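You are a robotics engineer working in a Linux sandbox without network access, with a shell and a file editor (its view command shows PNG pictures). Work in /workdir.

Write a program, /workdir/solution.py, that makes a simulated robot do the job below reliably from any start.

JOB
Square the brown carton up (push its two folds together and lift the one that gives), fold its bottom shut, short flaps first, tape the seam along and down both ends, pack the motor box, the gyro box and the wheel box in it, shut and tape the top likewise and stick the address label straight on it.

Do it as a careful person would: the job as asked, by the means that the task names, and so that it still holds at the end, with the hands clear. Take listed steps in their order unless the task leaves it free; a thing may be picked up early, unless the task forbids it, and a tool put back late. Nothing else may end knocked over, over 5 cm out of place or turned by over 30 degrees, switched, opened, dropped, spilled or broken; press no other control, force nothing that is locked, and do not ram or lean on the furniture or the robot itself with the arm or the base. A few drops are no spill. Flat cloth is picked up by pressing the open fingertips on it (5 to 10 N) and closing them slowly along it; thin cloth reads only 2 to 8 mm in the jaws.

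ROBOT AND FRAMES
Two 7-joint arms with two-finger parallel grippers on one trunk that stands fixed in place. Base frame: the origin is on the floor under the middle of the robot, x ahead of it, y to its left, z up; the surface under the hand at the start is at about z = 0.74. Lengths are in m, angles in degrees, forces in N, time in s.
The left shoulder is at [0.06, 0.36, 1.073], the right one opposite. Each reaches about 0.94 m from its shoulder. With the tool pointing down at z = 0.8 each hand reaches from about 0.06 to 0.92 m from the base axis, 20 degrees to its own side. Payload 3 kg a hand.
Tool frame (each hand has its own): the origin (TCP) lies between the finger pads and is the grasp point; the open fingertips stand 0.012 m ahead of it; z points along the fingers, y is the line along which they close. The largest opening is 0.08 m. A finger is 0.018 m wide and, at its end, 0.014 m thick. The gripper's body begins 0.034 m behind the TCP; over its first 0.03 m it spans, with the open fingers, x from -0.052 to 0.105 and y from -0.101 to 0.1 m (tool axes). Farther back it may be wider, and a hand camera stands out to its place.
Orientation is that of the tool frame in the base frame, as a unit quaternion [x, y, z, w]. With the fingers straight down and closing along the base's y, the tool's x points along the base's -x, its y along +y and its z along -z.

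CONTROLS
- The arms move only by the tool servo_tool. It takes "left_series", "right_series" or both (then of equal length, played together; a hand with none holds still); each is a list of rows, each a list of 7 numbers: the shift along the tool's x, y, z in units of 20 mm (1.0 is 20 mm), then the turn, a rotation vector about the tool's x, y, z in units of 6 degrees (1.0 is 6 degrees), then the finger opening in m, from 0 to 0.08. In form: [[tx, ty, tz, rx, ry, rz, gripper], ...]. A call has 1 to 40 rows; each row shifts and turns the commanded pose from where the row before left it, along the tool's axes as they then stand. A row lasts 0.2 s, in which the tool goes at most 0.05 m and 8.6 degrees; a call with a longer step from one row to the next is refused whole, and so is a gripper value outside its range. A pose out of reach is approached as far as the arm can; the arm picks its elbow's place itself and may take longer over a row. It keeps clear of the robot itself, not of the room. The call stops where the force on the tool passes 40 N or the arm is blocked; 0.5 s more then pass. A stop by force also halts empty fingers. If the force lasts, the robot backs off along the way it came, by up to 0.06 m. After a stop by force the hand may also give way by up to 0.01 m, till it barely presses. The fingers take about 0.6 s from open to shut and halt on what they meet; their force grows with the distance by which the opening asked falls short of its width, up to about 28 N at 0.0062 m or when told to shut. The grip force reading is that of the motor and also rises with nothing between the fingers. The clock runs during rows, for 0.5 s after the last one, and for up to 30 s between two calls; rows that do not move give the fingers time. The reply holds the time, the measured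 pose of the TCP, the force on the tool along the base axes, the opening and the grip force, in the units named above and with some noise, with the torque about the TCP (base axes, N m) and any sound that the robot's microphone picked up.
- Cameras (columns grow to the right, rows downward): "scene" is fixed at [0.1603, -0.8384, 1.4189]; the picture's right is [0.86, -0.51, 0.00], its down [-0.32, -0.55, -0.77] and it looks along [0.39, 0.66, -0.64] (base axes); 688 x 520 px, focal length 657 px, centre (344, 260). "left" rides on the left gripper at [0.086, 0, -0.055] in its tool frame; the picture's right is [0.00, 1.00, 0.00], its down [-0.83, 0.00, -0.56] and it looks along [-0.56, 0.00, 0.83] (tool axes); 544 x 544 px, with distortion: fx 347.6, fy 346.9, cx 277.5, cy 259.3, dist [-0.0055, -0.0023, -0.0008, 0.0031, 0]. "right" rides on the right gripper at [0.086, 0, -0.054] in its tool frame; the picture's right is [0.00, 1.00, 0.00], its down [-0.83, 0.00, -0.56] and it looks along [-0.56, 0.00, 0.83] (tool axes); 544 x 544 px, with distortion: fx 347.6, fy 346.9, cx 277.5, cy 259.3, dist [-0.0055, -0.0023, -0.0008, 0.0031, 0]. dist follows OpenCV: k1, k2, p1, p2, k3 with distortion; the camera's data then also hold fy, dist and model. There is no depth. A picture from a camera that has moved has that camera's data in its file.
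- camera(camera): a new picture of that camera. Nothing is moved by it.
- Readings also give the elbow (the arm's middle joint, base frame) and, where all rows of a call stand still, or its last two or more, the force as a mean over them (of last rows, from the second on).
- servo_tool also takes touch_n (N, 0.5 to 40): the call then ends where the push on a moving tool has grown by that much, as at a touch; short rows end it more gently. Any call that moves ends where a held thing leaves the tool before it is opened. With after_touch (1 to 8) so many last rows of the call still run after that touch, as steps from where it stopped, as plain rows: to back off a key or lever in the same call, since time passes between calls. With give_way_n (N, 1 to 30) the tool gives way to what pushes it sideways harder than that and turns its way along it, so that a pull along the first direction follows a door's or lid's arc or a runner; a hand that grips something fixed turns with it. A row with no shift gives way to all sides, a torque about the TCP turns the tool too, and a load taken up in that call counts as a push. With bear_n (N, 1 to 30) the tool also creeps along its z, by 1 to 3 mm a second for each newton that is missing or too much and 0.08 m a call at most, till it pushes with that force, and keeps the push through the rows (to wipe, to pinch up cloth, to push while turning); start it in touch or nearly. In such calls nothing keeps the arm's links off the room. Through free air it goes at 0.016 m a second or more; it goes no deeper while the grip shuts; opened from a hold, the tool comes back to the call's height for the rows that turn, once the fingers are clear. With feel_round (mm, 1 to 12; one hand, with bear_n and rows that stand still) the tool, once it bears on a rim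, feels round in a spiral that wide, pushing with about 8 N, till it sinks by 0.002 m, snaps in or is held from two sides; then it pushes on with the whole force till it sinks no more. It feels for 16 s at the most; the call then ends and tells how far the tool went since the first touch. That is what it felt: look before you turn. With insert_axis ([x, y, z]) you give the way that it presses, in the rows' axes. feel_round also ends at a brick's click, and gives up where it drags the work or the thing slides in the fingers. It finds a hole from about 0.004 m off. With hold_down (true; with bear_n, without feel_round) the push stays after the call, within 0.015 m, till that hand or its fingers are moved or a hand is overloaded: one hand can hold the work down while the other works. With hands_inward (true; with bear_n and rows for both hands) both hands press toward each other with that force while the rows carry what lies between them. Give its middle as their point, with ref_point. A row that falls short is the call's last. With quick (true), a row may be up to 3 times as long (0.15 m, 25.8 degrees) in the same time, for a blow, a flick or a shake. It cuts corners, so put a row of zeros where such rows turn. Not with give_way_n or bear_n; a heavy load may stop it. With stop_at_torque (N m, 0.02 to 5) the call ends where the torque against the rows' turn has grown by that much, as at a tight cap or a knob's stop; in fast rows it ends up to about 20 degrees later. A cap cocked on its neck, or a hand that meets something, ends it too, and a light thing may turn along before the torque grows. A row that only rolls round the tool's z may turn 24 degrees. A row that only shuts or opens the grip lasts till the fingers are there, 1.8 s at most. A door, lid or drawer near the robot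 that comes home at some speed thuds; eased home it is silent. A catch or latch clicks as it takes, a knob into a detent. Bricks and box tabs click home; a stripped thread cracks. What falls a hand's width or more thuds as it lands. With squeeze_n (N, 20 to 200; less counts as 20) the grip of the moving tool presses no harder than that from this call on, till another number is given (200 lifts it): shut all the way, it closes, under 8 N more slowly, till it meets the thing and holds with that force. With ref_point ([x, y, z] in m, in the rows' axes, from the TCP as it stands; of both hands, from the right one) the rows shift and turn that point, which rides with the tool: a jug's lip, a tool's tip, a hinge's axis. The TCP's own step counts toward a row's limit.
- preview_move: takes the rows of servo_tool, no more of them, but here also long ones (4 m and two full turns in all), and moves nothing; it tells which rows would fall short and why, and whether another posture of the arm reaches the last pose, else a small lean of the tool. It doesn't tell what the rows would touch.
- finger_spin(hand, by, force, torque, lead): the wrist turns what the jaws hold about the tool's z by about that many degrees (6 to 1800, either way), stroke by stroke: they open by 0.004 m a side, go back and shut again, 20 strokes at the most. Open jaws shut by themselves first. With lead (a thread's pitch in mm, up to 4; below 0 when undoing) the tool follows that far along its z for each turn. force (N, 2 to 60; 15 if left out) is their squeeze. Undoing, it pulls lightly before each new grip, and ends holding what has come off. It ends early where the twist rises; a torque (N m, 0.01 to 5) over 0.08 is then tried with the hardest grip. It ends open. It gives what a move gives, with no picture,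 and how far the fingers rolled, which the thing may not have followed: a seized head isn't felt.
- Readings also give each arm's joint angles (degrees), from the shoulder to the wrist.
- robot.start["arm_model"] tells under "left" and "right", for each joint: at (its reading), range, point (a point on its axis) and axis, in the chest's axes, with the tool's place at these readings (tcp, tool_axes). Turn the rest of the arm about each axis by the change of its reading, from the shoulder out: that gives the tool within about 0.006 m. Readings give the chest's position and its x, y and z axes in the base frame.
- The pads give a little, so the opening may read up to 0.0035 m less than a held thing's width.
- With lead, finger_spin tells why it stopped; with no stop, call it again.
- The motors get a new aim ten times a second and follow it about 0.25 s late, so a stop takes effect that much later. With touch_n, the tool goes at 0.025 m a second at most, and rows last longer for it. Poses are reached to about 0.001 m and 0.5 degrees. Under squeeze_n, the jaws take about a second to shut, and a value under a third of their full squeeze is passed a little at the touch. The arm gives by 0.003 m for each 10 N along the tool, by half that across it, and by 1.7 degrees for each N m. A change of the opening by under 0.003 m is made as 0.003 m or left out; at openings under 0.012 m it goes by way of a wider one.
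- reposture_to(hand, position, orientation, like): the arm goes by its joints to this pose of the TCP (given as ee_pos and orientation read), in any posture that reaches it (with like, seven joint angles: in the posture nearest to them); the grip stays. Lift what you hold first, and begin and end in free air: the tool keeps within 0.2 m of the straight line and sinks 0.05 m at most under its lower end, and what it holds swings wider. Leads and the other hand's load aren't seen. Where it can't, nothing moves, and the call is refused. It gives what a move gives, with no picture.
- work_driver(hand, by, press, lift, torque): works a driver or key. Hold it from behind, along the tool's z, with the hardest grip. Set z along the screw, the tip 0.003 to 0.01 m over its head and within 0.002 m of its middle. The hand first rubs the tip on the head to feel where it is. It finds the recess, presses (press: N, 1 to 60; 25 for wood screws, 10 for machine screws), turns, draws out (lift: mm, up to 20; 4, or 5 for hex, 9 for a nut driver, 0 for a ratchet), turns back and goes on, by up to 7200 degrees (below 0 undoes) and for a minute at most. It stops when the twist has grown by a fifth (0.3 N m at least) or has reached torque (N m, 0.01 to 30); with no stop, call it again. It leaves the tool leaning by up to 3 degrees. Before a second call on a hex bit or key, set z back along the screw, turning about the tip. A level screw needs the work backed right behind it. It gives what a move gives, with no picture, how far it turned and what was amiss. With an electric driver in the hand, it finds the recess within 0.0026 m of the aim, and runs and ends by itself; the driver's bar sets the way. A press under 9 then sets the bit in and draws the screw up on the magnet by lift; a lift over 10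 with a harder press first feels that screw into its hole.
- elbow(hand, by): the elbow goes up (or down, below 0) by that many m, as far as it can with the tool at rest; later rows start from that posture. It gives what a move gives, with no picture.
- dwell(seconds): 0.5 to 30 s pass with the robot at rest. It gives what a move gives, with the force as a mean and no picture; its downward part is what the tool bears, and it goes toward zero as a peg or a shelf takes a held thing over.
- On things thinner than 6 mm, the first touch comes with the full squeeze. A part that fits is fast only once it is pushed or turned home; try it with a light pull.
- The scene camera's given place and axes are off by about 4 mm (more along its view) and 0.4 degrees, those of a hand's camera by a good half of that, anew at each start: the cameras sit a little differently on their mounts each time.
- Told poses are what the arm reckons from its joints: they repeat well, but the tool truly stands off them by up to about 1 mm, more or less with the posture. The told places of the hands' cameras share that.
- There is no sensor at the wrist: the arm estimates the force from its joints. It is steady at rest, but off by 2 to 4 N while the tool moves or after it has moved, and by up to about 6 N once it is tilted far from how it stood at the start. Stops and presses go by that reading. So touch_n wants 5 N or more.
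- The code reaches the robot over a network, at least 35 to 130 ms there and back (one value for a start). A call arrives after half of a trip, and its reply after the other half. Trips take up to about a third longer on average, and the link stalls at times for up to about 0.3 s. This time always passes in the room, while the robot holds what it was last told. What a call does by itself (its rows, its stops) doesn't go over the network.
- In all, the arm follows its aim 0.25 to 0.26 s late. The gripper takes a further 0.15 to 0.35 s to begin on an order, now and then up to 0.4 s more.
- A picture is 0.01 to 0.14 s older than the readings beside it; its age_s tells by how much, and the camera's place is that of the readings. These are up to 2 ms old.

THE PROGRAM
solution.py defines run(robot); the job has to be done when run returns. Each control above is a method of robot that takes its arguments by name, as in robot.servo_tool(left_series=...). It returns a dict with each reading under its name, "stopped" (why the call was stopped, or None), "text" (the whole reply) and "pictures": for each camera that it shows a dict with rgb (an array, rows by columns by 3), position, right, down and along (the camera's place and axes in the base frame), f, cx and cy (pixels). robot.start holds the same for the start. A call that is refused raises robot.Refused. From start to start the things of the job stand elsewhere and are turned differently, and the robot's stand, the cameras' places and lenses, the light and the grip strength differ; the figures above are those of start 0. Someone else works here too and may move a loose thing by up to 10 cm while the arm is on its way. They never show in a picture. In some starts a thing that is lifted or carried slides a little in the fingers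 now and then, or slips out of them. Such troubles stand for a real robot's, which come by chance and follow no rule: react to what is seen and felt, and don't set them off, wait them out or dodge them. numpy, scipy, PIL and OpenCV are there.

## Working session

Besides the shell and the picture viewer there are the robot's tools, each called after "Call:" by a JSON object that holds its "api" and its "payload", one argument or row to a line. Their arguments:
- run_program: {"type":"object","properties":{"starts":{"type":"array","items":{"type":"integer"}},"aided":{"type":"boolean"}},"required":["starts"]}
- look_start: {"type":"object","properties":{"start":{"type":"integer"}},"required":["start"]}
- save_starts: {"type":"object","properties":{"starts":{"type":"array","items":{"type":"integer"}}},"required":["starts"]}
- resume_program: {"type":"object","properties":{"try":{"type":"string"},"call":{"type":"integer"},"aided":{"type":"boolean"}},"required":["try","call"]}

Start 0 reads:
time_s: 0.0
left_ee_pos: [0.4799, 0.0745, 0.9902]
left_orientation: [0.0, 1.0, 0.0, -0.001]
left_ft_force: [0.0, 0.0, 0.0]
left_ft_torque: [0.0, 0.0, 0.0]
left_finger_gap: 0.08
left_finger_force: 0.0
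left_joint angles: [29.5, -0.9, 4.7, 132.4, 0.1, 48.5, 34.1]
left_elbow: [0.1241, 0.3161, 1.39]
right_ee_pos: [0.4644, -0.3719, 1.0401]
right_orientation: [-0.001, 1.0, 0.0, 0.0]
right_ft_force: [0.0, 0.0, 0.0]
right_ft_torque: [0.0, 0.0, 0.0]
right_finger_gap: 0.08
right_finger_force: 0.1
right_joint angles: [-2.2, -22.9, 0.5, 147.4, 0.3, 55.5, -2.0]
right_elbow: [0.0132, -0.358, 1.396]
chest position: [0.0002, 0.0001, 1.0731]
chest axes: [[1.0, 0.0, 0.0], [0.0, 1.0, 0.0], [0.0, 0.0, 1.0]]
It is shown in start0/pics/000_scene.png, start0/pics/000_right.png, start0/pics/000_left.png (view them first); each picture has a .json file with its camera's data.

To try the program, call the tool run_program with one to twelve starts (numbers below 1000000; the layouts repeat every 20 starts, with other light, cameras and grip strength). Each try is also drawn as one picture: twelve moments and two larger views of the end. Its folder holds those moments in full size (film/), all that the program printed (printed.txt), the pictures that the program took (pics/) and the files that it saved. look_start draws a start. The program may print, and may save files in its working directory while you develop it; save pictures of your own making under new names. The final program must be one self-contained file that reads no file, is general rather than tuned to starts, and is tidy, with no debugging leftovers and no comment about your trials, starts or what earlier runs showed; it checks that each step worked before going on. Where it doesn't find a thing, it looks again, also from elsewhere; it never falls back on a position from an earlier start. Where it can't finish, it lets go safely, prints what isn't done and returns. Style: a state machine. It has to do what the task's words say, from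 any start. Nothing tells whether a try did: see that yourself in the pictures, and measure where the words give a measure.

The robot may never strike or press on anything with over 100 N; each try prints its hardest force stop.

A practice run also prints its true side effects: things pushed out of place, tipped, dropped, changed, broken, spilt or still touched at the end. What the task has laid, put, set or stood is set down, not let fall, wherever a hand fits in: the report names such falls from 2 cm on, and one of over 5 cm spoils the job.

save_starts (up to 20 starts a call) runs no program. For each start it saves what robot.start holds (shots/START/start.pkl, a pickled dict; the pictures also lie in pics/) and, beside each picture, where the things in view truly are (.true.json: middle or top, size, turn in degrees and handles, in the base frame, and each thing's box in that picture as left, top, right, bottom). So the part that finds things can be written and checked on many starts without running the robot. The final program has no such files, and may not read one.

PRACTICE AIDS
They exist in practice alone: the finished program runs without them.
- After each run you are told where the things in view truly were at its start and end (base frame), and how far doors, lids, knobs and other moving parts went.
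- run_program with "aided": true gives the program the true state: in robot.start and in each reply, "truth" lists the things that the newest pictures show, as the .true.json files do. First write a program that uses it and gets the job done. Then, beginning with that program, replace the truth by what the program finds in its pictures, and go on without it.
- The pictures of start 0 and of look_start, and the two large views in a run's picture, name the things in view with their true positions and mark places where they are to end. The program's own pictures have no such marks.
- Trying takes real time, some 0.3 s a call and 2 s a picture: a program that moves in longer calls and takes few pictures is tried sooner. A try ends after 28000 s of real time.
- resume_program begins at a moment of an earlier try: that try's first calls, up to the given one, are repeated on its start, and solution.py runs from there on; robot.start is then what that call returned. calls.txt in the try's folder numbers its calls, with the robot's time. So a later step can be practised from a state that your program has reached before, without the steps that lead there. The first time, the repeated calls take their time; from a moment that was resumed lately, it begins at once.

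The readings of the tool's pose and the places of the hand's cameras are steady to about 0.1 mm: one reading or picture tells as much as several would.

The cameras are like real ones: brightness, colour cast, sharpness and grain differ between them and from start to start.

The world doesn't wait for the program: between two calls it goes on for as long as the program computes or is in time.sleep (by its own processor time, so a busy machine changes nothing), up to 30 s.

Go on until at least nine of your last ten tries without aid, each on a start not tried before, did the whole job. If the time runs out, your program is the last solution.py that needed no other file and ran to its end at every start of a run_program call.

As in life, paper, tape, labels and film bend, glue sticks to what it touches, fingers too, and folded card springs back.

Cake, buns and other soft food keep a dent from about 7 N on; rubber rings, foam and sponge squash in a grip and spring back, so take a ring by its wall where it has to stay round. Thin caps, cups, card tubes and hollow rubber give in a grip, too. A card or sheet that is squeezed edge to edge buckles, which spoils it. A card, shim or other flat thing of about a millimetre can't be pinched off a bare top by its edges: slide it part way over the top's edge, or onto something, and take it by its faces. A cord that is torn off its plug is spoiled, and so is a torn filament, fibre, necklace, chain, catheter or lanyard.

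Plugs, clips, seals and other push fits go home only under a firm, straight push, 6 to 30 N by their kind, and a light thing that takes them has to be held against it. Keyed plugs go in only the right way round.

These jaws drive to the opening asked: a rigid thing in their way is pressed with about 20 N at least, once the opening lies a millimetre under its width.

```bash
cd /workdir && ls -laR . | head -50 && cat start0/pics/*.json && nproc && free -g && python3 --version
```

```text
.:
total 16
drwxr-xr-x  4 agent agent 4096 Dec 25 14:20 .
drwxr-xr-x 22 root  root  4096 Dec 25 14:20 ..
drwxr-xr-x  2 agent agent 4096 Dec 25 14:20 pics
drwxr-xr-x  3 agent agent 4096 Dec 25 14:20 start0

./pics:
total 8
drwxr-xr-x 2 agent agent 4096 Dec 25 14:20 .
drwxr-xr-x 4 agent agent 4096 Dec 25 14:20 ..

./start0:
total 12
drwxr-xr-x 3 agent agent 4096 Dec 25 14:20 .
drwxr-xr-x 4 agent agent 4096 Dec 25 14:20 ..
drwxr-xr-x 2 agent agent 4096 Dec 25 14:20 pics

./start0/pics:
total 1260
drwxr-xr-x 2 agent agent   4096 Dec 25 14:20 .
drwxr-xr-x 3 agent agent   4096 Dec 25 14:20 ..
-rw-r--r-- 1 agent agent    272 Jan  1  1970 000_left.json
-rw-r--r-- 1 agent agent 316474 Jan  1  1970 000_left.png
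-rw-r--r-- 1 agent agent    275 Jan  1  1970 000_right.json
-rw-r--r-- 1 agent agent 359773 Jan  1  1970 000_right.png
-rw-r--r-- 1 agent agent    199 Jan  1  1970 000_scene.json
-rw-r--r-- 1 agent agent 587129 Jan  1  1970 000_scene.png
{"position": [0.3942, 0.0751, 1.0453], "right": [0.0023, 1.0, 0.0003], "down": [0.828, -0.002, 0.5607], "along": [0.5607, -0.001, -0.828], "f": 347.6, "cx": 277.5, "cy": 259.3, "fy": 346.9, "dist": [-0.0055, -0.0023, -0.0008, 0.0031, 0], "model": "radial", "age_s": 0.031}{"position": [0.3783, -0.3714, 1.0959], "right": [0.001, 1.0, 0.0004], "down": [0.8268, -0.001, 0.5625], "along": [0.5625, -0.0003, -0.8268], "f": 347.6, "cx": 277.5, "cy": 259.3, "fy": 346.9, "dist": [-0.0055, -0.0023, -0.0008, 0.0031, 0], "model": "radial", "age_s": 0.029}{"position": [0.1603, -0.8384, 1.4189], "right": [0.8613, -0.5081, 0.0], "down": [-0.3232, -0.5479, -0.7716], "along": [0.3921, 0.6646, -0.6361], "f": 657.3, "cx": 344.0, "cy": 260.0, "age_s": 0.087}2
               total        used        free      shared  buff/cache   available
Mem:               3           0           3           0           0           3
Swap:              0           0           0
Python 3.13.15
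```

View /workdir/start0/pics/000_scene.png

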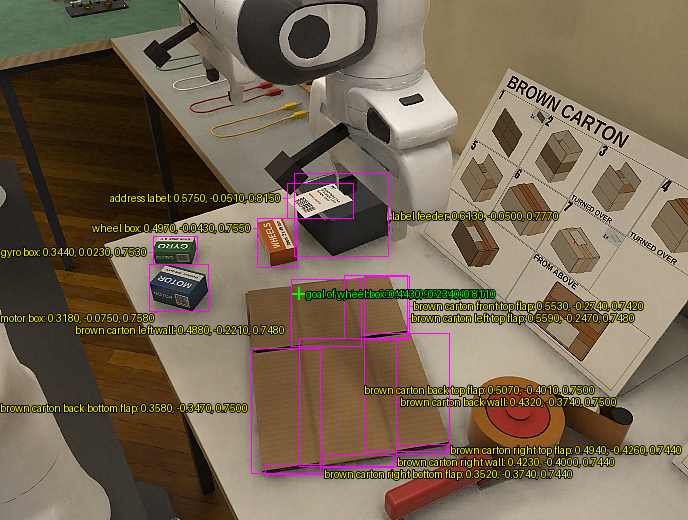

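View /workdir/start0/pics/000_right.png

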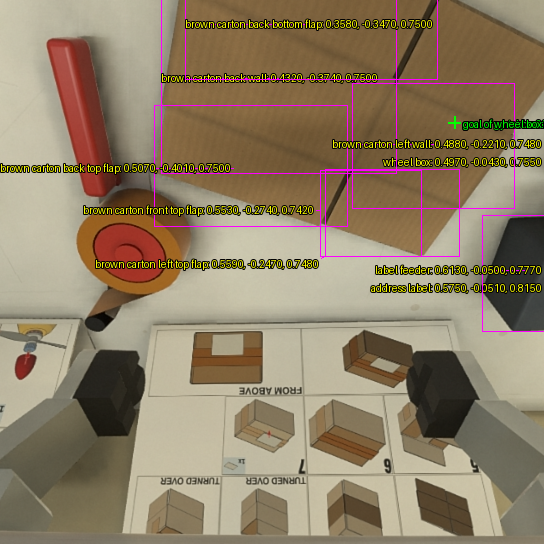

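View /workdir/start0/pics/000_left.png

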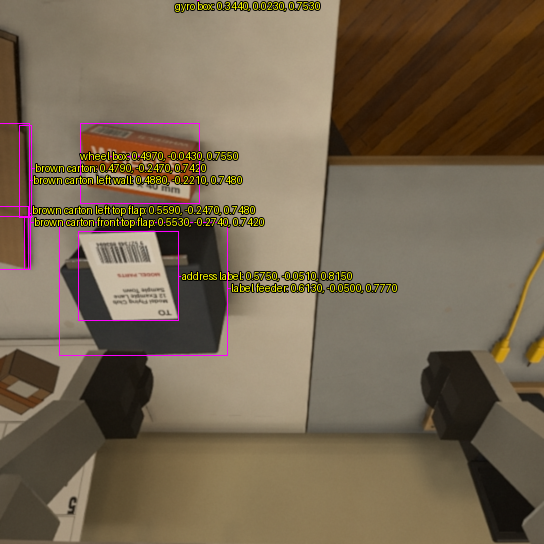

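Call:
{"api": "save_starts", "payload": {
  "starts": [0,1,2,3,4,5,6,7,8,9,10,11,12,13,14,15,16,17,18,19]
}}

```text
shots/0: start.pkl, pics/000_scene.true.json, pics/000_right.true.json, pics/000_left.true.json
shots/1: start.pkl, pics/000_scene.true.json, pics/000_right.true.json, pics/000_left.true.json
shots/2: start.pkl, pics/000_scene.true.json, pics/000_right.true.json, pics/000_left.true.json
shots/3: start.pkl, pics/000_scene.true.json, pics/000_right.true.json, pics/000_left.true.json
shots/4: start.pkl, pics/000_scene.true.json, pics/000_right.true.json, pics/000_left.true.json
shots/5: start.pkl, pics/000_scene.true.json, pics/000_right.true.json, pics/000_left.true.json
shots/6: start.pkl, pics/000_scene.true.json, pics/000_right.true.json, pics/000_left.true.json
shots/7: start.pkl, pics/000_scene.true.json, pics/000_right.true.json, pics/000_left.true.json
shots/8: start.pkl, pics/000_scene.true.json, pics/000_right.true.json, pics/000_left.true.json
shots/9: start.pkl, pics/000_scene.true.json, pics/000_right.true.json, pics/000_left.true.json
shots/10: start.pkl, pics/000_scene.true.json, pics/000_right.true.json, pics/000_left.true.json
shots/11: start.pkl, pics/000_scene.true.json, pics/000_right.true.json, pics/000_left.true.json
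shots/12: start.pkl, pics/000_scene.true.json, pics/000_right.true.json, pics/000_left.true.json
shots/13: start.pkl, pics/000_scene.true.json, pics/000_right.true.json, pics/000_left.true.json
shots/14: start.pkl, pics/000_scene.true.json, pics/000_right.true.json, pics/000_left.true.json
shots/15: start.pkl, pics/000_scene.true.json, pics/000_right.true.json, pics/000_left.true.json
shots/16: start.pkl, pics/000_scene.true.json, pics/000_right.true.json, pics/000_left.true.json
shots/17: start.pkl, pics/000_scene.true.json, pics/000_right.true.json, pics/000_left.true.json
shots/18: start.pkl, pics/000_scene.true.json, pics/000_right.true.json, pics/000_left.true.json
shots/19: start.pkl, pics/000_scene.true.json, pics/000_right.true.json, pics/000_left.true.json
```

```bash
cd /workdir && ls -la shots/0 shots/0/pics && cat shots/0/pics/000_scene.true.json && python3 -c "
import pickle,pprint
d=pickle.load(open('shots/0/start.pkl','rb'))
for k,v in d.items():
    if k=='pictures':
        for c,p in v.items():
            print(c,{a:(b if a!='rgb' else b.shape) for a,b in p.items()})
    else: print(k); pprint.pprint(v,width=200)
"; pip list 2>/dev/null
```

```text
shots/0:
total 2800
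drwxr-xr-x  3 agent agent    4096 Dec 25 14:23 .
drwxr-xr-x 22 agent agent    4096 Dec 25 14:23 ..
drwxr-xr-x  2 agent agent    4096 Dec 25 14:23 pics
-rw-r--r--  1 agent agent 2853778 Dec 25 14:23 start.pkl

shots/0/pics:
total 1260
drwxr-xr-x 2 agent agent   4096 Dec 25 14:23 .
drwxr-xr-x 3 agent agent   4096 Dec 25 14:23 ..
-rw-r--r-- 1 agent agent    272 Jan  1  1970 000_left.json
-rw-r--r-- 1 agent agent 316446 Jan  1  1970 000_left.png
-rw-r--r-- 1 agent agent   3138 Jan  1  1970 000_left.true.json
-rw-r--r-- 1 agent agent    275 Jan  1  1970 000_right.json
-rw-r--r-- 1 agent agent 353817 Jan  1  1970 000_right.png
-rw-r--r-- 1 agent agent   3175 Jan  1  1970 000_right.true.json
-rw-r--r-- 1 agent agent    199 Jan  1  1970 000_scene.json
-rw-r--r-- 1 agent agent 580767 Jan  1  1970 000_scene.png
-rw-r--r-- 1 agent agent   3322 Jan  1  1970 000_scene.true.json
{"time_s": 0.0, "things": [{"name": "brown carton", "centre": [0.479, -0.247, 0.742], "size": [0.19, 0.089, 0.004], "yaw": -110.0, "tilt": 0, "foot_top_z": [0.74, 0.743]}, {"name": "motor box", "centre": [0.318, -0.075, 0.758], "size": [0.068, 0.048, 0.036], "yaw": 129.0, "tilt": 0, "foot_top_z": [0.74, 0.776], "box": [149, 264, 208, 311]}, {"name": "brown carton inside", "top": [0.443, -0.234, 0.811], "size": [0.178, 0.123], "yaw": -110.0}, {"name": "gyro box", "centre": [0.344, 0.023, 0.753], "size": [0.06, 0.042, 0.026], "yaw": 149.0, "tilt": 0, "foot_top_z": [0.74, 0.766], "box": [153, 236, 197, 264]}, {"name": "wheel box", "centre": [0.497, -0.043, 0.755], "size": [0.086, 0.045, 0.03], "yaw": 80.0, "tilt": 0, "foot_top_z": [0.74, 0.77], "box": [257, 218, 297, 267]}, {"name": "address label", "centre": [0.575, -0.051, 0.815], "size": [0.06, 0.09, 0.0], "yaw": -88.0, "tilt": 0, "foot_top_z": [0.814, 0.816],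 "box": [287, 183, 353, 218]}, {"name": "label feeder", "centre": [0.613, -0.05, 0.777], "size": [0.12, 0.118, 0.075], "yaw": -88.0, "tilt": 0, "foot_top_z": [0.74, 0.815], "box": [294, 173, 388, 256]}, {"name": "brown carton back wall", "centre": [0.432, -0.374, 0.75], "moves": "turns", "axis": [-0.94, 0.34, 0.0], "pivot": [0.4, -0.463, 0.748], "now": 178.0, "shut_open": [90.0, 0.0], "box": [299, 338, 396, 466]}, {"name": "brown carton back top flap", "centre": [0.507, -0.401, 0.75], "handles": [[0.531, -0.41, 0.75]], "moves": "turns", "axis": [0.34, 0.94, 0.0], "pivot": [0.474, -0.389, 0.75], "now": 0.0, "shut_open": [90.0, 0.0], "box": [364, 333, 449, 451]}, {"name": "brown carton right wall", "centre": [0.423, -0.4, 0.744], "moves": "turns", "axis": [-0.94, 0.34, 0.0], "pivot": [0.446, -0.336, 0.743], "now": 2.0, "shut_open": [90.0, 0.0], "box": [323, 455, 393, 467]}, {"name": "brown carton right top flap", "centre": [0.494, -0.426, 0.744], "handles": [[0.518, -0.435, 0.744]], "moves": "turns", "axis": [-0.34, -0.94, 0.03], "pivot": [0.461, -0.414, 0.744], "now": -0.0, "shut_open": [90.0, 0.0], "box": [396, 444, 446, 454]}, {"name": "brown carton back bottom flap", "centre": [0.358, -0.347, 0.75], "handles": [[0.323, -0.367, 0.75]], "moves": "turns", "axis": [-0.34, -0.94, 0.0], "pivot": [0.39, -0.359, 0.75], "now": 0.0, "shut_open": [90.0, 0.0], "box": [251, 348, 320, 473]}, {"name": "brown carton right bottom flap", "centre": [0.352, -0.374, 0.744], "handles": [[0.335, -0.345, 0.743]], "moves": "turns", "axis": [0.34, 0.94, -0.03], "pivot": [0.385, -0.386, 0.744], "now": -0.0, "shut_open": [90.0, 0.0], "box": [265, 464, 320, 474]}, {"name": "brown carton front top flap", "centre": [0.553, -0.274, 0.742], "handles": [[0.577, -0.283, 0.742]], "moves": "turns", "axis":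 [-0.34, -0.94, 0.0], "pivot": [0.521, -0.263, 0.742], "now": 0.0, "shut_open": [90.0, 0.0], "box": [364, 276, 409, 339]}, {"name": "brown carton left wall", "centre": [0.488, -0.221, 0.748], "moves": "turns", "axis": [-0.94, 0.34, 0.0], "pivot": [0.465, -0.285, 0.749], "now": 2.0, "shut_open": [90.0, 0.0], "box": [291, 279, 361, 346]}, {"name": "brown carton left top flap", "centre": [0.559, -0.247, 0.748], "handles": [[0.583, -0.256, 0.748]], "moves": "turns", "axis": [0.34, 0.94, -0.03], "pivot": [0.527, -0.235, 0.748], "now": 0.0, "shut_open": [90.0, 0.0], "box": [344, 275, 407, 338]}]}stopped
None
text
('time_s: 0.0\n'
 'left_ee_pos: [0.4799, 0.0745, 0.9902]\n'
 'left_orientation: [0.0, 1.0, 0.0, -0.001]\n'
 'left_ft_force: [0.0, 0.0, 0.0]\n'
 'left_ft_torque: [0.0, 0.0, 0.0]\n'
 'left_finger_gap: 0.08\n'
 'left_finger_force: 0.0\n'
 'left_joint angles: [29.5, -0.9, 4.7, 132.4, 0.1, 48.5, 34.1]\n'
 'left_elbow: [0.1241, 0.3161, 1.39]\n'
 'right_ee_pos: [0.4644, -0.3719, 1.0401]\n'
 'right_orientation: [-0.001, 1.0, 0.0, 0.0]\n'
 'right_ft_force: [0.0, 0.0, 0.0]\n'
 'right_ft_torque: [0.0, 0.0, 0.0]\n'
 'right_finger_gap: 0.08\n'
 'right_finger_force: 0.1\n'
 'right_joint angles: [-2.2, -22.9, 0.5, 147.4, 0.3, 55.5, -2.0]\n'
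 'right_elbow: [0.0132, -0.358, 1.396]\n'
 'chest position: [0.0002, 0.0001, 1.0731]\n'
 'chest axes: [[1.0, 0.0, 0.0], [0.0, 1.0, 0.0], [0.0, 0.0, 1.0]]')
time_s
0.0
left_ee_pos
[0.4799, 0.0745, 0.9902]
left_orientation
[0.0, 1.0, 0.0, -0.001]
left_ft_force
[0.0, 0.0, 0.0]
left_ft_torque
[0.0, 0.0, 0.0]
left_finger_gap
0.08
left_finger_force
0.0
left_joint angles
[29.5, -0.9, 4.7, 132.4, 0.1, 48.5, 34.1]
left_elbow
[0.1241, 0.3161, 1.39]
right_ee_pos
[0.4644, -0.3719, 1.0401]
right_orientation
[-0.001, 1.0, 0.0, 0.0]
right_ft_force
[0.0, 0.0, 0.0]
right_ft_torque
[0.0, 0.0, 0.0]
right_finger_gap
0.08
right_finger_force
0.1
right_joint angles
[-2.2, -22.9, 0.5, 147.4, 0.3, 55.5, -2.0]
right_elbow
[0.0132, -0.358, 1.396]
chest position
[0.0002, 0.0001, 1.0731]
chest axes
[[1.0, 0.0, 0.0], [0.0, 1.0, 0.0], [0.0, 0.0, 1.0]]
scene {'position': array([ 0.1603, -0.8384,  1.4189]), 'right': array([ 0.8613, -0.5081,  0.    ]), 'down': array([-0.3232, -0.5479, -0.7716]), 'along': array([ 0.3921,  0.6646, -0.6361]), 'f': 657.3, 'cx': 344.0, 'cy': 260.0, 'age_s': 0.087, 'rgb': (520, 688, 3)}
right {'position': array([ 0.3783, -0.3714,  1.0959]), 'right': array([1.e-03, 1.e+00, 4.e-04]), 'down': array([ 0.8268, -0.001 ,  0.5625]), 'along': array([ 5.625e-01, -3.000e-04, -8.268e-01]), 'f': 347.6, 'cx': 277.5, 'cy': 259.3, 'fy': 346.9, 'dist': array([-0.0055, -0.0023, -0.0008,  0.0031,  0.    ]), 'model': 'radial', 'age_s': 0.029, 'rgb': (544, 544, 3)}
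left {'position': array([0.3942, 0.0751, 1.0453]), 'right': array([2.3e-03, 1.0e+00, 3.0e-04]), 'down': array([ 0.828 , -0.002 ,  0.5607]), 'along': array([ 0.5607, -0.001 , -0.828 ]), 'f': 347.6, 'cx': 277.5, 'cy': 259.3, 'fy': 346.9, 'dist': array([-0.0055, -0.0023, -0.0008,  0.0031,  0.    ]), 'model': 'radial', 'age_s': 0.031, 'rgb': (544, 544, 3)}
arm_model
{'left': {'at': [29.52, -0.9, 4.67, 132.43, 0.12, 48.55, 34.1],
          'axis': [[0.0, 0.0, -1.0], [0.4928, 0.8702, 0.0], [0.0136, -0.0077, -0.9999], [0.5619, 0.8272, 0.0013], [-0.6196, 0.4199, 0.6631], [0.5607, 0.828, -0.0003], [0.0014, -0.0006, 1.0]],
          'point': [[0.06, 0.36, 0.0], [0.06, 0.36, 0.0], [0.0557, 0.3624, 0.316], [0.1239, 0.3161, 0.3172], [0.4071, 0.124, 0.1244], [0.4071, 0.124, 0.1244], [0.4798, 0.0748, 0.0172]],
          'range': [[-164.0, 164.0], [-99.0, 99.0], [-164.0, 164.0], [6.0, 174.0], [-164.0, 164.0], [-33.0, 179.0], [-209.0, 119.0]],
          'slides': [False, False, False, False, False, False, False],
          'tcp': [0.4797, 0.0748, -0.0828],
          'tool_axes': [[-1.0, 0.0001, 0.0014], [0.0001, 1.0, 0.0006], [-0.0014, 0.0006, -1.0]]},
 'right': {'at': [-2.18, -22.88, 0.49, 147.35, 0.28, 55.5, -1.97],
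           'axis': [[0.0, 0.0, 1.0], [0.0381, 0.9993, 0.0], [-0.3886, 0.0148, 0.9213], [0.0303, 0.9995, -0.0033], [0.824, -0.0268, -0.5659], [0.033, 0.9995, 0.0007], [0.0006, 0.0007, -1.0]],
           'point': [[0.06, -0.36, 0.0], [0.06, -0.36, 0.0], [-0.0628, -0.3553, 0.2911], [0.0132, -0.3575, 0.3232], [0.3763, -0.369, 0.1739], [0.3763, -0.369, 0.1739], [0.4643, -0.3719, 0.067]],
           'range': [[-164.0, 164.0], [-99.0, 99.0], [-164.0, 164.0], [6.0, 174.0], [-164.0, 164.0], [-33.0, 179.0], [-209.0, 119.0]],
           'slides': [False, False, False, False, False, False, False],
           'tcp': [0.4644, -0.3718, -0.033],
           'tool_axes': [[-1.0, -0.0014, -0.0006], [-0.0014, 1.0, 0.0007], [0.0006, 0.0007, -1.0]]}}
```

```bash
cd /workdir && mkdir -p tmp && python3 -c "
import pickle,numpy as np,cv2,json
from PIL import Image
ims=[]
for s in range(20):
    d=pickle.load(open(f'shots/{s}/start.pkl','rb'))
    im=d['pictures']['scene']['rgb'].copy()
    cv2.putText(im,str(s),(10,40),0,1.2,(255,255,0),2)
    ims.append(im)
for k in range(4):
    a=ims[k*6:k*6+6]
    while len(a)<6: a.append(np.zeros_like(ims[0]))
    g=np.vstack([np.hstack(a[:3]),np.hstack(a[3:])])
    Image.fromarray(g).save(f'tmp/g{k}.png')
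for s in range(20):
    d=pickle.load(open(f'shots/{s}/start.pkl','rb'))
    T={}
    for c in ['scene','left','right']:
        for t in json.load(open(f'shots/{s}/pics/000_{c}.true.json'))['things']: T[t['name']]=t
    print(s,d['left_ee_pos'],d['right_ee_pos'],d['pictures']['scene']['position'], d['chest position'])
    for n,t in T.items():
        if 'moves' in t: continue
        print('   ',n,t.get('centre',t.get('top')),t['size'],t['yaw'],t.get('foot_top_z'))
"
```

```text
0 [0.4799, 0.0745, 0.9902] [0.4644, -0.3719, 1.0401] [ 0.1603 -0.8384  1.4189] [0.0002, 0.0001, 1.0731]
    brown carton [0.479, -0.247, 0.742] [0.19, 0.089, 0.004] -110.0 [0.74, 0.743]
    motor box [0.318, -0.075, 0.758] [0.068, 0.048, 0.036] 129.0 [0.74, 0.776]
    brown carton inside [0.443, -0.234, 0.811] [0.178, 0.123] -110.0 None
    gyro box [0.344, 0.023, 0.753] [0.06, 0.042, 0.026] 149.0 [0.74, 0.766]
    wheel box [0.497, -0.043, 0.755] [0.086, 0.045, 0.03] 80.0 [0.74, 0.77]
    address label [0.575, -0.051, 0.815] [0.06, 0.09, 0.0] -88.0 [0.814, 0.816]
    label feeder [0.613, -0.05, 0.777] [0.12, 0.118, 0.075] -88.0 [0.74, 0.815]
1 [0.6234, -0.0033, 0.9877] [0.4427, -0.4548, 1.0212] [0.224  0.4952 1.3265] [0.0001, 0.0001, 1.0728]
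    brown carton [0.47, -0.267, 0.742] [0.19, 0.089, 0.004] -1.0 [0.74, 0.743]
    motor box [0.328, -0.058, 0.758] [0.068, 0.048, 0.036] 0.0 [0.74, 0.776]
    brown carton inside [0.469, -0.306, 0.811] [0.178, 0.123] -1.0 None
    gyro box [0.294, 0.057, 0.753] [0.06, 0.042, 0.026] -123.0 [0.74, 0.766]
    wheel box [0.472, -0.012, 0.755] [0.086, 0.045, 0.03] -122.0 [0.74, 0.77]
    address label [0.593, -0.069, 0.815] [0.06, 0.09, 0.0] -91.0 [0.814, 0.816]
    label feeder [0.631, -0.069, 0.777] [0.12, 0.118, 0.075] -91.0 [0.74, 0.815]
    red tape gun [0.541, -0.554, 0.769] [0.307, 0.125, 0.058] 10.0 [0.74, 0.798]
2 [0.5013, 0.1559, 1.0835] [0.5019, -0.2163, 1.0183] [ 0.4038 -0.7579  1.3659] [-0.0, -0.0001, 1.073]
    brown carton [0.539, -0.096, 0.742] [0.19, 0.089, 0.004] -80.0 [0.74, 0.744]
    motor box [0.446, 0.088, 0.758] [0.068, 0.048, 0.036] 33.0 [0.74, 0.776]
    brown carton inside [0.501, -0.103, 0.811] [0.178, 0.123] -80.0 None
    gyro box [0.455, 0.21, 0.753] [0.06, 0.042, 0.026] 88.0 [0.74, 0.766]
    wheel box [0.644, 0.141, 0.755] [0.086, 0.045, 0.03] 132.0 [0.74, 0.77]
    address label [0.699, 0.009, 0.815] [0.06, 0.09, 0.0] -102.0 [0.814, 0.816]
    red tape gun [0.566, -0.394, 0.769] [0.307, 0.125, 0.058] 18.0 [0.74, 0.798]
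3 [0.4063, 0.0578, 1.0548] [0.5242, -0.4252, 1.0316] [ 0.0556 -0.7767  1.3656] [-0.0001, 0.0, 1.073]
    brown carton [0.412, -0.197, 0.742] [0.19, 0.089, 0.004] -111.0 [0.74, 0.743]
    motor box [0.349, -0.014, 0.758] [0.068, 0.048, 0.036] 5.0 [0.74, 0.776]
    brown carton inside [0.376, -0.184, 0.811] [0.178, 0.123] -111.0 None
    gyro box [0.351, 0.104, 0.753] [0.06, 0.042, 0.026] -38.0 [0.74, 0.766]
    wheel box [0.46, 0.069, 0.755] [0.086, 0.045, 0.03] 69.0 [0.74, 0.77]
    address label [0.558, -0.007, 0.815] [0.06, 0.09, 0.0] -116.0 [0.814, 0.816]
    red tape gun [0.437, -0.499, 0.769] [0.307, 0.125, 0.058] -7.0 [0.74, 0.798]
    label feeder [0.592, -0.023, 0.777] [0.12, 0.118, 0.075] -116.0 [0.74, 0.815]
    new propeller [0.449, -0.66, 0.765] [0.203, 0.02, 0.01] 0.0 [0.76, 0.77]
4 [0.6273, 0.15, 1.084] [0.5344, -0.3584, 1.0728] [ 0.4369 -0.8063  1.3742] [0.0001, 0.0001, 1.0728]
    brown carton [0.567, -0.225, 0.742] [0.19, 0.089, 0.004] 3.0 [0.74, 0.743]
    motor box [0.533, 0.113, 0.758] [0.068, 0.048, 0.036] 100.0 [0.74, 0.776]
    brown carton inside [0.569, -0.263, 0.811] [0.178, 0.123] 3.0 None
    gyro box [0.774, 0.15, 0.753] [0.06, 0.042, 0.026] 80.0 [0.74, 0.766]
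    wheel box [0.549, -0.043, 0.755] [0.086, 0.045, 0.03] -82.0 [0.74, 0.77]
    address label [0.743, 0.023, 0.815] [0.06, 0.09, 0.0] -113.0 [0.814, 0.816]
    red tape gun [0.668, -0.449, 0.769] [0.307, 0.125, 0.058] 16.0 [0.74, 0.798]
    label feeder [0.778, 0.008, 0.777] [0.12, 0.118, 0.075] -113.0 [0.74, 0.815]
5 [0.4737, 0.2012, 1.042] [0.6483, -0.2198, 1.0186] [0.128  0.8949 1.6231] [-0.0, 0.0001, 1.0729]
    brown carton [0.524, -0.072, 0.742] [0.19, 0.089, 0.004] -90.0 [0.74, 0.743]
    motor box [0.421, 0.07, 0.758] [0.068, 0.048, 0.036] 76.0 [0.74, 0.776]
    brown carton inside [0.485, -0.072, 0.811] [0.178, 0.123] -90.0 None
    gyro box [0.385, 0.201, 0.753] [0.06, 0.042, 0.026] 51.0 [0.74, 0.766]
    wheel box [0.554, 0.21, 0.755] [0.086, 0.045, 0.03] -134.0 [0.74, 0.77]
    address label [0.647, 0.13, 0.815] [0.06, 0.09, 0.0] -90.0 [0.814, 0.816]
    red tape gun [0.553, -0.426, 0.769] [0.307, 0.125, 0.058] 2.0 [0.74, 0.798]
    carton leaflet [0.918, -0.16, 0.873] [0.42, 0.193, 0.265] -90.0 [0.74, 1.005]
    label feeder [0.685, 0.13, 0.777] [0.12, 0.118, 0.075] -90.0 [0.74, 0.815]
6 [0.5028, 0.169, 0.9945] [0.472, -0.2528, 1.0259] [ 0.3455 -0.6555  1.4821] [-0.0, 0.0001, 1.073]
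    brown carton [0.498, -0.112, 0.742] [0.19, 0.089, 0.004] -95.0 [0.74, 0.743]
    motor box [0.377, 0.095, 0.758] [0.068, 0.048, 0.036] -157.0 [0.74, 0.776]
    brown carton inside [0.46, -0.108, 0.811] [0.178, 0.123] -95.0 None
    gyro box [0.496, 0.084, 0.753] [0.06, 0.042, 0.026] 31.0 [0.74, 0.766]
    wheel box [0.512, 0.195, 0.755] [0.086, 0.045, 0.03] -133.0 [0.74, 0.77]
    address label [0.63, 0.109, 0.815] [0.06, 0.09, 0.0] -59.0 [0.814, 0.816]
    label feeder [0.663, 0.128, 0.777] [0.12, 0.118, 0.075] -59.0 [0.74, 0.815]
7 [0.6261, 0.2657, 1.0186] [0.5099, -0.277, 0.9964] [-0.0546 -0.9475  1.6512] [-0.0, 0.0002, 1.0731]
    motor box [0.399, 0.09, 0.758] [0.068, 0.048, 0.036] -112.0 [0.74, 0.776]
    brown carton inside [0.456, -0.182, 0.811] [0.178, 0.123] -34.0 None
    gyro box [0.395, 0.19, 0.753] [0.06, 0.042, 0.026] -49.0 [0.74, 0.766]
    wheel box [0.516, 0.189, 0.755] [0.086, 0.045, 0.03] 9.0 [0.74, 0.77]
    address label [0.607, 0.17, 0.815] [0.06, 0.09, 0.0] -90.0 [0.814, 0.816]
    label feeder [0.645, 0.17, 0.777] [0.12, 0.118, 0.075] -90.0 [0.74, 0.815]
    red tape gun [0.508, -0.439, 0.769] [0.307, 0.125, 0.058] 9.0 [0.74, 0.798]
8 [0.5896, 0.2157, 1.0565] [0.5175, -0.2692, 1.0617] [ 0.2673 -0.5963  1.5996] [-0.0001, 0.0, 1.0731]
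    brown carton [0.568, -0.171, 0.742] [0.19, 0.089, 0.004] -94.0 [0.74, 0.743]
    motor box [0.57, -0.021, 0.758] [0.068, 0.048, 0.036] -176.0 [0.74, 0.776]
    brown carton inside [0.529, -0.168, 0.811] [0.178, 0.123] -94.0 None
    gyro box [0.449, 0.086, 0.753] [0.06, 0.042, 0.026] -58.0 [0.74, 0.766]
    wheel box [0.548, 0.073, 0.755] [0.086, 0.045, 0.03] 148.0 [0.74, 0.77]
    address label [0.68, 0.056, 0.815] [0.06, 0.09, 0.0] -82.0 [0.814, 0.816]
    label feeder [0.717, 0.061, 0.777] [0.12, 0.118, 0.075] -82.0 [0.74, 0.815]
9 [0.4902, 0.2555, 1.0359] [0.627, -0.2172, 1.0502] [0.3162 0.0456 1.7501] [-0.0001, -0.0, 1.0731]
    brown carton [0.391, -0.061, 0.742] [0.19, 0.089, 0.004] -82.0 [0.74, 0.743]
    motor box [0.33, 0.179, 0.758] [0.068, 0.048, 0.036] -30.0 [0.74, 0.776]
    brown carton inside [0.353, -0.067, 0.811] [0.178, 0.123] -82.0 None
    gyro box [0.378, 0.26, 0.753] [0.06, 0.042, 0.026] 171.0 [0.74, 0.766]
    wheel box [0.455, 0.127, 0.755] [0.086, 0.045, 0.03] 27.0 [0.74, 0.77]
    address label [0.579, 0.188, 0.815] [0.06, 0.09, 0.0] -115.0 [0.814, 0.816]
    label feeder [0.613, 0.172, 0.777] [0.12, 0.118, 0.075] -115.0 [0.74, 0.815]
    red tape gun [0.54, -0.335, 0.769] [0.307, 0.125, 0.058] 1.0 [0.74, 0.798]
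    carton leaflet [0.809, -0.067, 0.873] [0.42, 0.193, 0.265] -90.0 [0.74, 1.005]
    new propeller [0.449, -0.51, 0.765] [0.203, 0.02, 0.01] 0.0 [0.76, 0.77]
10 [0.518, 0.1907, 1.0414] [0.607, -0.3346, 1.0618] [ 0.2769 -0.6676  1.4929] [0.0, 0.0, 1.0729]
    brown carton [0.54, -0.151, 0.742] [0.19, 0.089, 0.004] -100.0 [0.74, 0.743]
    motor box [0.33, -0.038, 0.758] [0.068, 0.048, 0.036] 9.0 [0.74, 0.776]
    brown carton inside [0.502, -0.144, 0.811] [0.178, 0.123] -100.0 None
    gyro box [0.334, 0.056, 0.753] [0.06, 0.042, 0.026] 173.0 [0.74, 0.766]
    wheel box [0.422, 0.136, 0.755] [0.086, 0.045, 0.03] -86.0 [0.74, 0.77]
    address label [0.576, 0.076, 0.815] [0.06, 0.09, 0.0] -78.0 [0.814, 0.816]
    label feeder [0.613, 0.084, 0.777] [0.12, 0.118, 0.075] -78.0 [0.74, 0.815]
    carton leaflet [0.779, -0.232, 0.873] [0.42, 0.193, 0.265] -90.0 [0.74, 1.005]
    red tape gun [0.491, -0.454, 0.769] [0.307, 0.125, 0.058] 12.0 [0.74, 0.798]
11 [0.5802, 0.1878, 0.9845] [0.4915, -0.257, 0.9805] [ 0.2523 -0.8133  1.3555] [-0.0, 0.0, 1.0729]
    motor box [0.583, -0.055, 0.758] [0.068, 0.048, 0.036] -111.0 [0.74, 0.776]
    brown carton inside [0.385, -0.123, 0.811] [0.178, 0.123] -90.0 None
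    gyro box [0.323, 0.13, 0.753] [0.06, 0.042, 0.026] 126.0 [0.74, 0.766]
    wheel box [0.467, 0.164, 0.755] [0.086, 0.045, 0.03] 139.0 [0.74, 0.77]
    address label [0.547, 0.08, 0.815] [0.06, 0.09, 0.0] -90.0 [0.814, 0.816]
    label feeder [0.585, 0.08, 0.777] [0.12, 0.118, 0.075] -90.0 [0.74, 0.815]
    red tape gun [0.453, -0.476, 0.769] [0.307, 0.125, 0.058] 2.0 [0.74, 0.798]
12 [0.5431, 0.2003, 0.9999] [0.5643, -0.3082, 1.0563] [ 0.1544 -1.029   1.7221] [0.0001, -0.0, 1.0729]
    motor box [0.374, 0.034, 0.758] [0.068, 0.048, 0.036] 130.0 [0.74, 0.776]
    brown carton inside [0.362, -0.146, 0.811] [0.178, 0.123] -94.0 None
    gyro box [0.375, 0.146, 0.753] [0.06, 0.042, 0.026] 137.0 [0.74, 0.766]
    wheel box [0.479, 0.035, 0.755] [0.086, 0.045, 0.03] -137.0 [0.74, 0.77]
    address label [0.621, 0.048, 0.815] [0.06, 0.09, 0.0] -94.0 [0.814, 0.816]
    label feeder [0.659, 0.045, 0.777] [0.12, 0.118, 0.075] -94.0 [0.74, 0.815]
    red tape gun [0.551, -0.476, 0.769] [0.307, 0.125, 0.058] -9.0 [0.74, 0.798]
    carton leaflet [0.875, -0.258, 0.873] [0.42, 0.193, 0.265] -91.0 [0.74, 1.005]
13 [0.5033, 0.1029, 1.0575] [0.4714, -0.3163, 1.0483] [ 0.1443 -0.8617  1.8288] [0.0001, 0.0, 1.0729]
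    brown carton [0.519, -0.193, 0.742] [0.19, 0.089, 0.004] -117.0 [0.74, 0.743]
    motor box [0.322, -0.079, 0.758] [0.068, 0.048, 0.036] -124.0 [0.74, 0.776]
    brown carton inside [0.485, -0.175, 0.811] [0.178, 0.123] -117.0 None
    gyro box [0.306, 0.072, 0.753] [0.06, 0.042, 0.026] 11.0 [0.74, 0.766]
    wheel box [0.467, 0.066, 0.755] [0.086, 0.045, 0.03] -70.0 [0.74, 0.77]
    address label [0.584, 0.052, 0.815] [0.06, 0.09, 0.0] -103.0 [0.814, 0.816]
    label feeder [0.621, 0.043, 0.777] [0.12, 0.118, 0.075] -103.0 [0.74, 0.815]
14 [0.4635, 0.3299, 1.0583] [0.6377, -0.1755, 1.0411] [0.0451 0.6378 1.4042] [-0.0002, -0.0, 1.0729]
    brown carton [0.451, -0.052, 0.742] [0.19, 0.089, 0.004] -111.0 [0.74, 0.743]
    motor box [0.435, 0.248, 0.758] [0.068, 0.048, 0.036] -165.0 [0.74, 0.776]
    brown carton inside [0.415, -0.038, 0.811] [0.178, 0.123] -111.0 None
    gyro box [0.34, 0.238, 0.753] [0.06, 0.042, 0.026] 61.0 [0.74, 0.766]
    wheel box [0.358, 0.141, 0.755] [0.086, 0.045, 0.03] 167.0 [0.74, 0.77]
    address label [0.562, 0.187, 0.815] [0.06, 0.09, 0.0] -53.0 [0.814, 0.816]
    carton leaflet [0.79, -0.147, 0.873] [0.42, 0.193, 0.265] -86.0 [0.74, 1.005]
    label feeder [0.592, 0.21, 0.777] [0.12, 0.118, 0.075] -53.0 [0.74, 0.815]
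    red tape gun [0.471, -0.362, 0.769] [0.307, 0.125, 0.058] -7.0 [0.74, 0.798]
15 [0.6368, 0.2814, 1.0655] [0.5408, -0.2724, 1.0229] [ 0.3228 -0.9184  1.2201] [0.0001, 0.0001, 1.0728]
    motor box [0.341, 0.057, 0.758] [0.068, 0.048, 0.036] 18.0 [0.74, 0.776]
    brown carton inside [0.289, -0.104, 0.811] [0.178, 0.123] -88.0 None
    gyro box [0.36, 0.184, 0.753] [0.06, 0.042, 0.026] 96.0 [0.74, 0.766]
    wheel box [0.457, 0.165, 0.755] [0.086, 0.045, 0.03] -121.0 [0.74, 0.77]
    address label [0.566, 0.121, 0.815] [0.06, 0.09, 0.0] -72.0 [0.814, 0.816]
    red tape gun [0.454, -0.432, 0.769] [0.307, 0.125, 0.058] -7.0 [0.74, 0.798]
    carton leaflet [0.786, -0.199, 0.873] [0.42, 0.193, 0.265] -81.0 [0.74, 1.005]
    label feeder [0.602, 0.133, 0.777] [0.12, 0.118, 0.075] -72.0 [0.74, 0.815]
16 [0.5829, 0.2094, 1.0839] [0.4374, -0.2965, 0.9866] [ 0.1747 -0.9586  1.7048] [0.0001, 0.0001, 1.0732]
    brown carton [0.467, -0.186, 0.742] [0.19, 0.089, 0.004] -1.0 [0.74, 0.743]
    motor box [0.39, 0.089, 0.758] [0.068, 0.048, 0.036] 152.0 [0.74, 0.776]
    brown carton inside [0.466, -0.225, 0.811] [0.178, 0.123] -1.0 None
    gyro box [0.466, 0.177, 0.753] [0.06, 0.042, 0.026] -90.0 [0.74, 0.766]
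    wheel box [0.505, 0.01, 0.755] [0.086, 0.045, 0.03] 76.0 [0.74, 0.77]
    address label [0.616, 0.101, 0.815] [0.06, 0.09, 0.0] -107.0 [0.814, 0.816]
    red tape gun [0.534, -0.424, 0.769] [0.307, 0.125, 0.058] -6.0 [0.74, 0.798]
    label feeder [0.652, 0.09, 0.777] [0.12, 0.118, 0.075] -107.0 [0.74, 0.815]
17 [0.5622, 0.1262, 1.0103] [0.4681, -0.334, 1.0619] [-0.0199 -0.7978  1.7592] [0.0, 0.0001, 1.073]
    brown carton [0.572, -0.144, 0.742] [0.19, 0.089, 0.004] -89.0 [0.74, 0.743]
    motor box [0.391, -0.056, 0.758] [0.068, 0.048, 0.036] -91.0 [0.74, 0.776]
    brown carton inside [0.534, -0.144, 0.811] [0.178, 0.123] -89.0 None
    gyro box [0.469, 0.01, 0.753] [0.06, 0.042, 0.026] 58.0 [0.74, 0.766]
    wheel box [0.56, 0.103, 0.755] [0.086, 0.045, 0.03] 12.0 [0.74, 0.77]
    address label [0.691, 0.046, 0.815] [0.06, 0.09, 0.0] -107.0 [0.814, 0.816]
    label feeder [0.728, 0.035, 0.777] [0.12, 0.118, 0.075] -107.0 [0.74, 0.815]
    red tape gun [0.545, -0.435, 0.769] [0.307, 0.125, 0.058] -11.0 [0.74, 0.798]
18 [0.5478, 0.1418, 1.0585] [0.5258, -0.3844, 1.0084] [0.0363 0.4124 1.8751] [-0.0001, 0.0001, 1.0731]
    brown carton [0.498, -0.193, 0.742] [0.19, 0.089, 0.004] -116.0 [0.74, 0.743]
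    motor box [0.344, 0.009, 0.758] [0.068, 0.048, 0.036] -91.0 [0.74, 0.776]
    brown carton inside [0.464, -0.176, 0.811] [0.178, 0.123] -116.0 None
    gyro box [0.353, -0.082, 0.753] [0.06, 0.042, 0.026] 95.0 [0.74, 0.766]
    wheel box [0.433, 0.055, 0.755] [0.086, 0.045, 0.03] -95.0 [0.74, 0.77]
    address label [0.635, 0.0, 0.815] [0.06, 0.09, 0.0] -68.0 [0.814, 0.816]
    red tape gun [0.561, -0.511, 0.769] [0.307, 0.125, 0.058] -2.0 [0.74, 0.798]
    label feeder [0.67, 0.015, 0.777] [0.12, 0.118, 0.075] -68.0 [0.74, 0.815]
    new propeller [0.499, -0.66, 0.765] [0.203, 0.02, 0.01] 0.0 [0.76, 0.77]
19 [0.5387, 0.1366, 1.0662] [0.4641, -0.2926, 1.0108] [ 0.062  -0.9555  1.5423] [-0.0, 0.0, 1.0731]
    brown carton [0.493, -0.158, 0.742] [0.19, 0.089, 0.004] -22.0 [0.74, 0.743]
    motor box [0.37, 0.043, 0.758] [0.068, 0.048, 0.036] 42.0 [0.74, 0.776]
    brown carton inside [0.478, -0.194, 0.811] [0.178, 0.123] -22.0 None
    gyro box [0.385, 0.213, 0.753] [0.06, 0.042, 0.026] 41.0 [0.74, 0.766]
    wheel box [0.511, 0.178, 0.755] [0.086, 0.045, 0.03] -134.0 [0.74, 0.77]
    address label [0.553, 0.053, 0.815] [0.06, 0.09, 0.0] -109.0 [0.814, 0.816]
    red tape gun [0.548, -0.417, 0.769] [0.307, 0.125, 0.058] 18.0 [0.74, 0.798]
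    label feeder [0.589, 0.04, 0.777] [0.12, 0.118, 0.075] -109.0 [0.74, 0.815]
```

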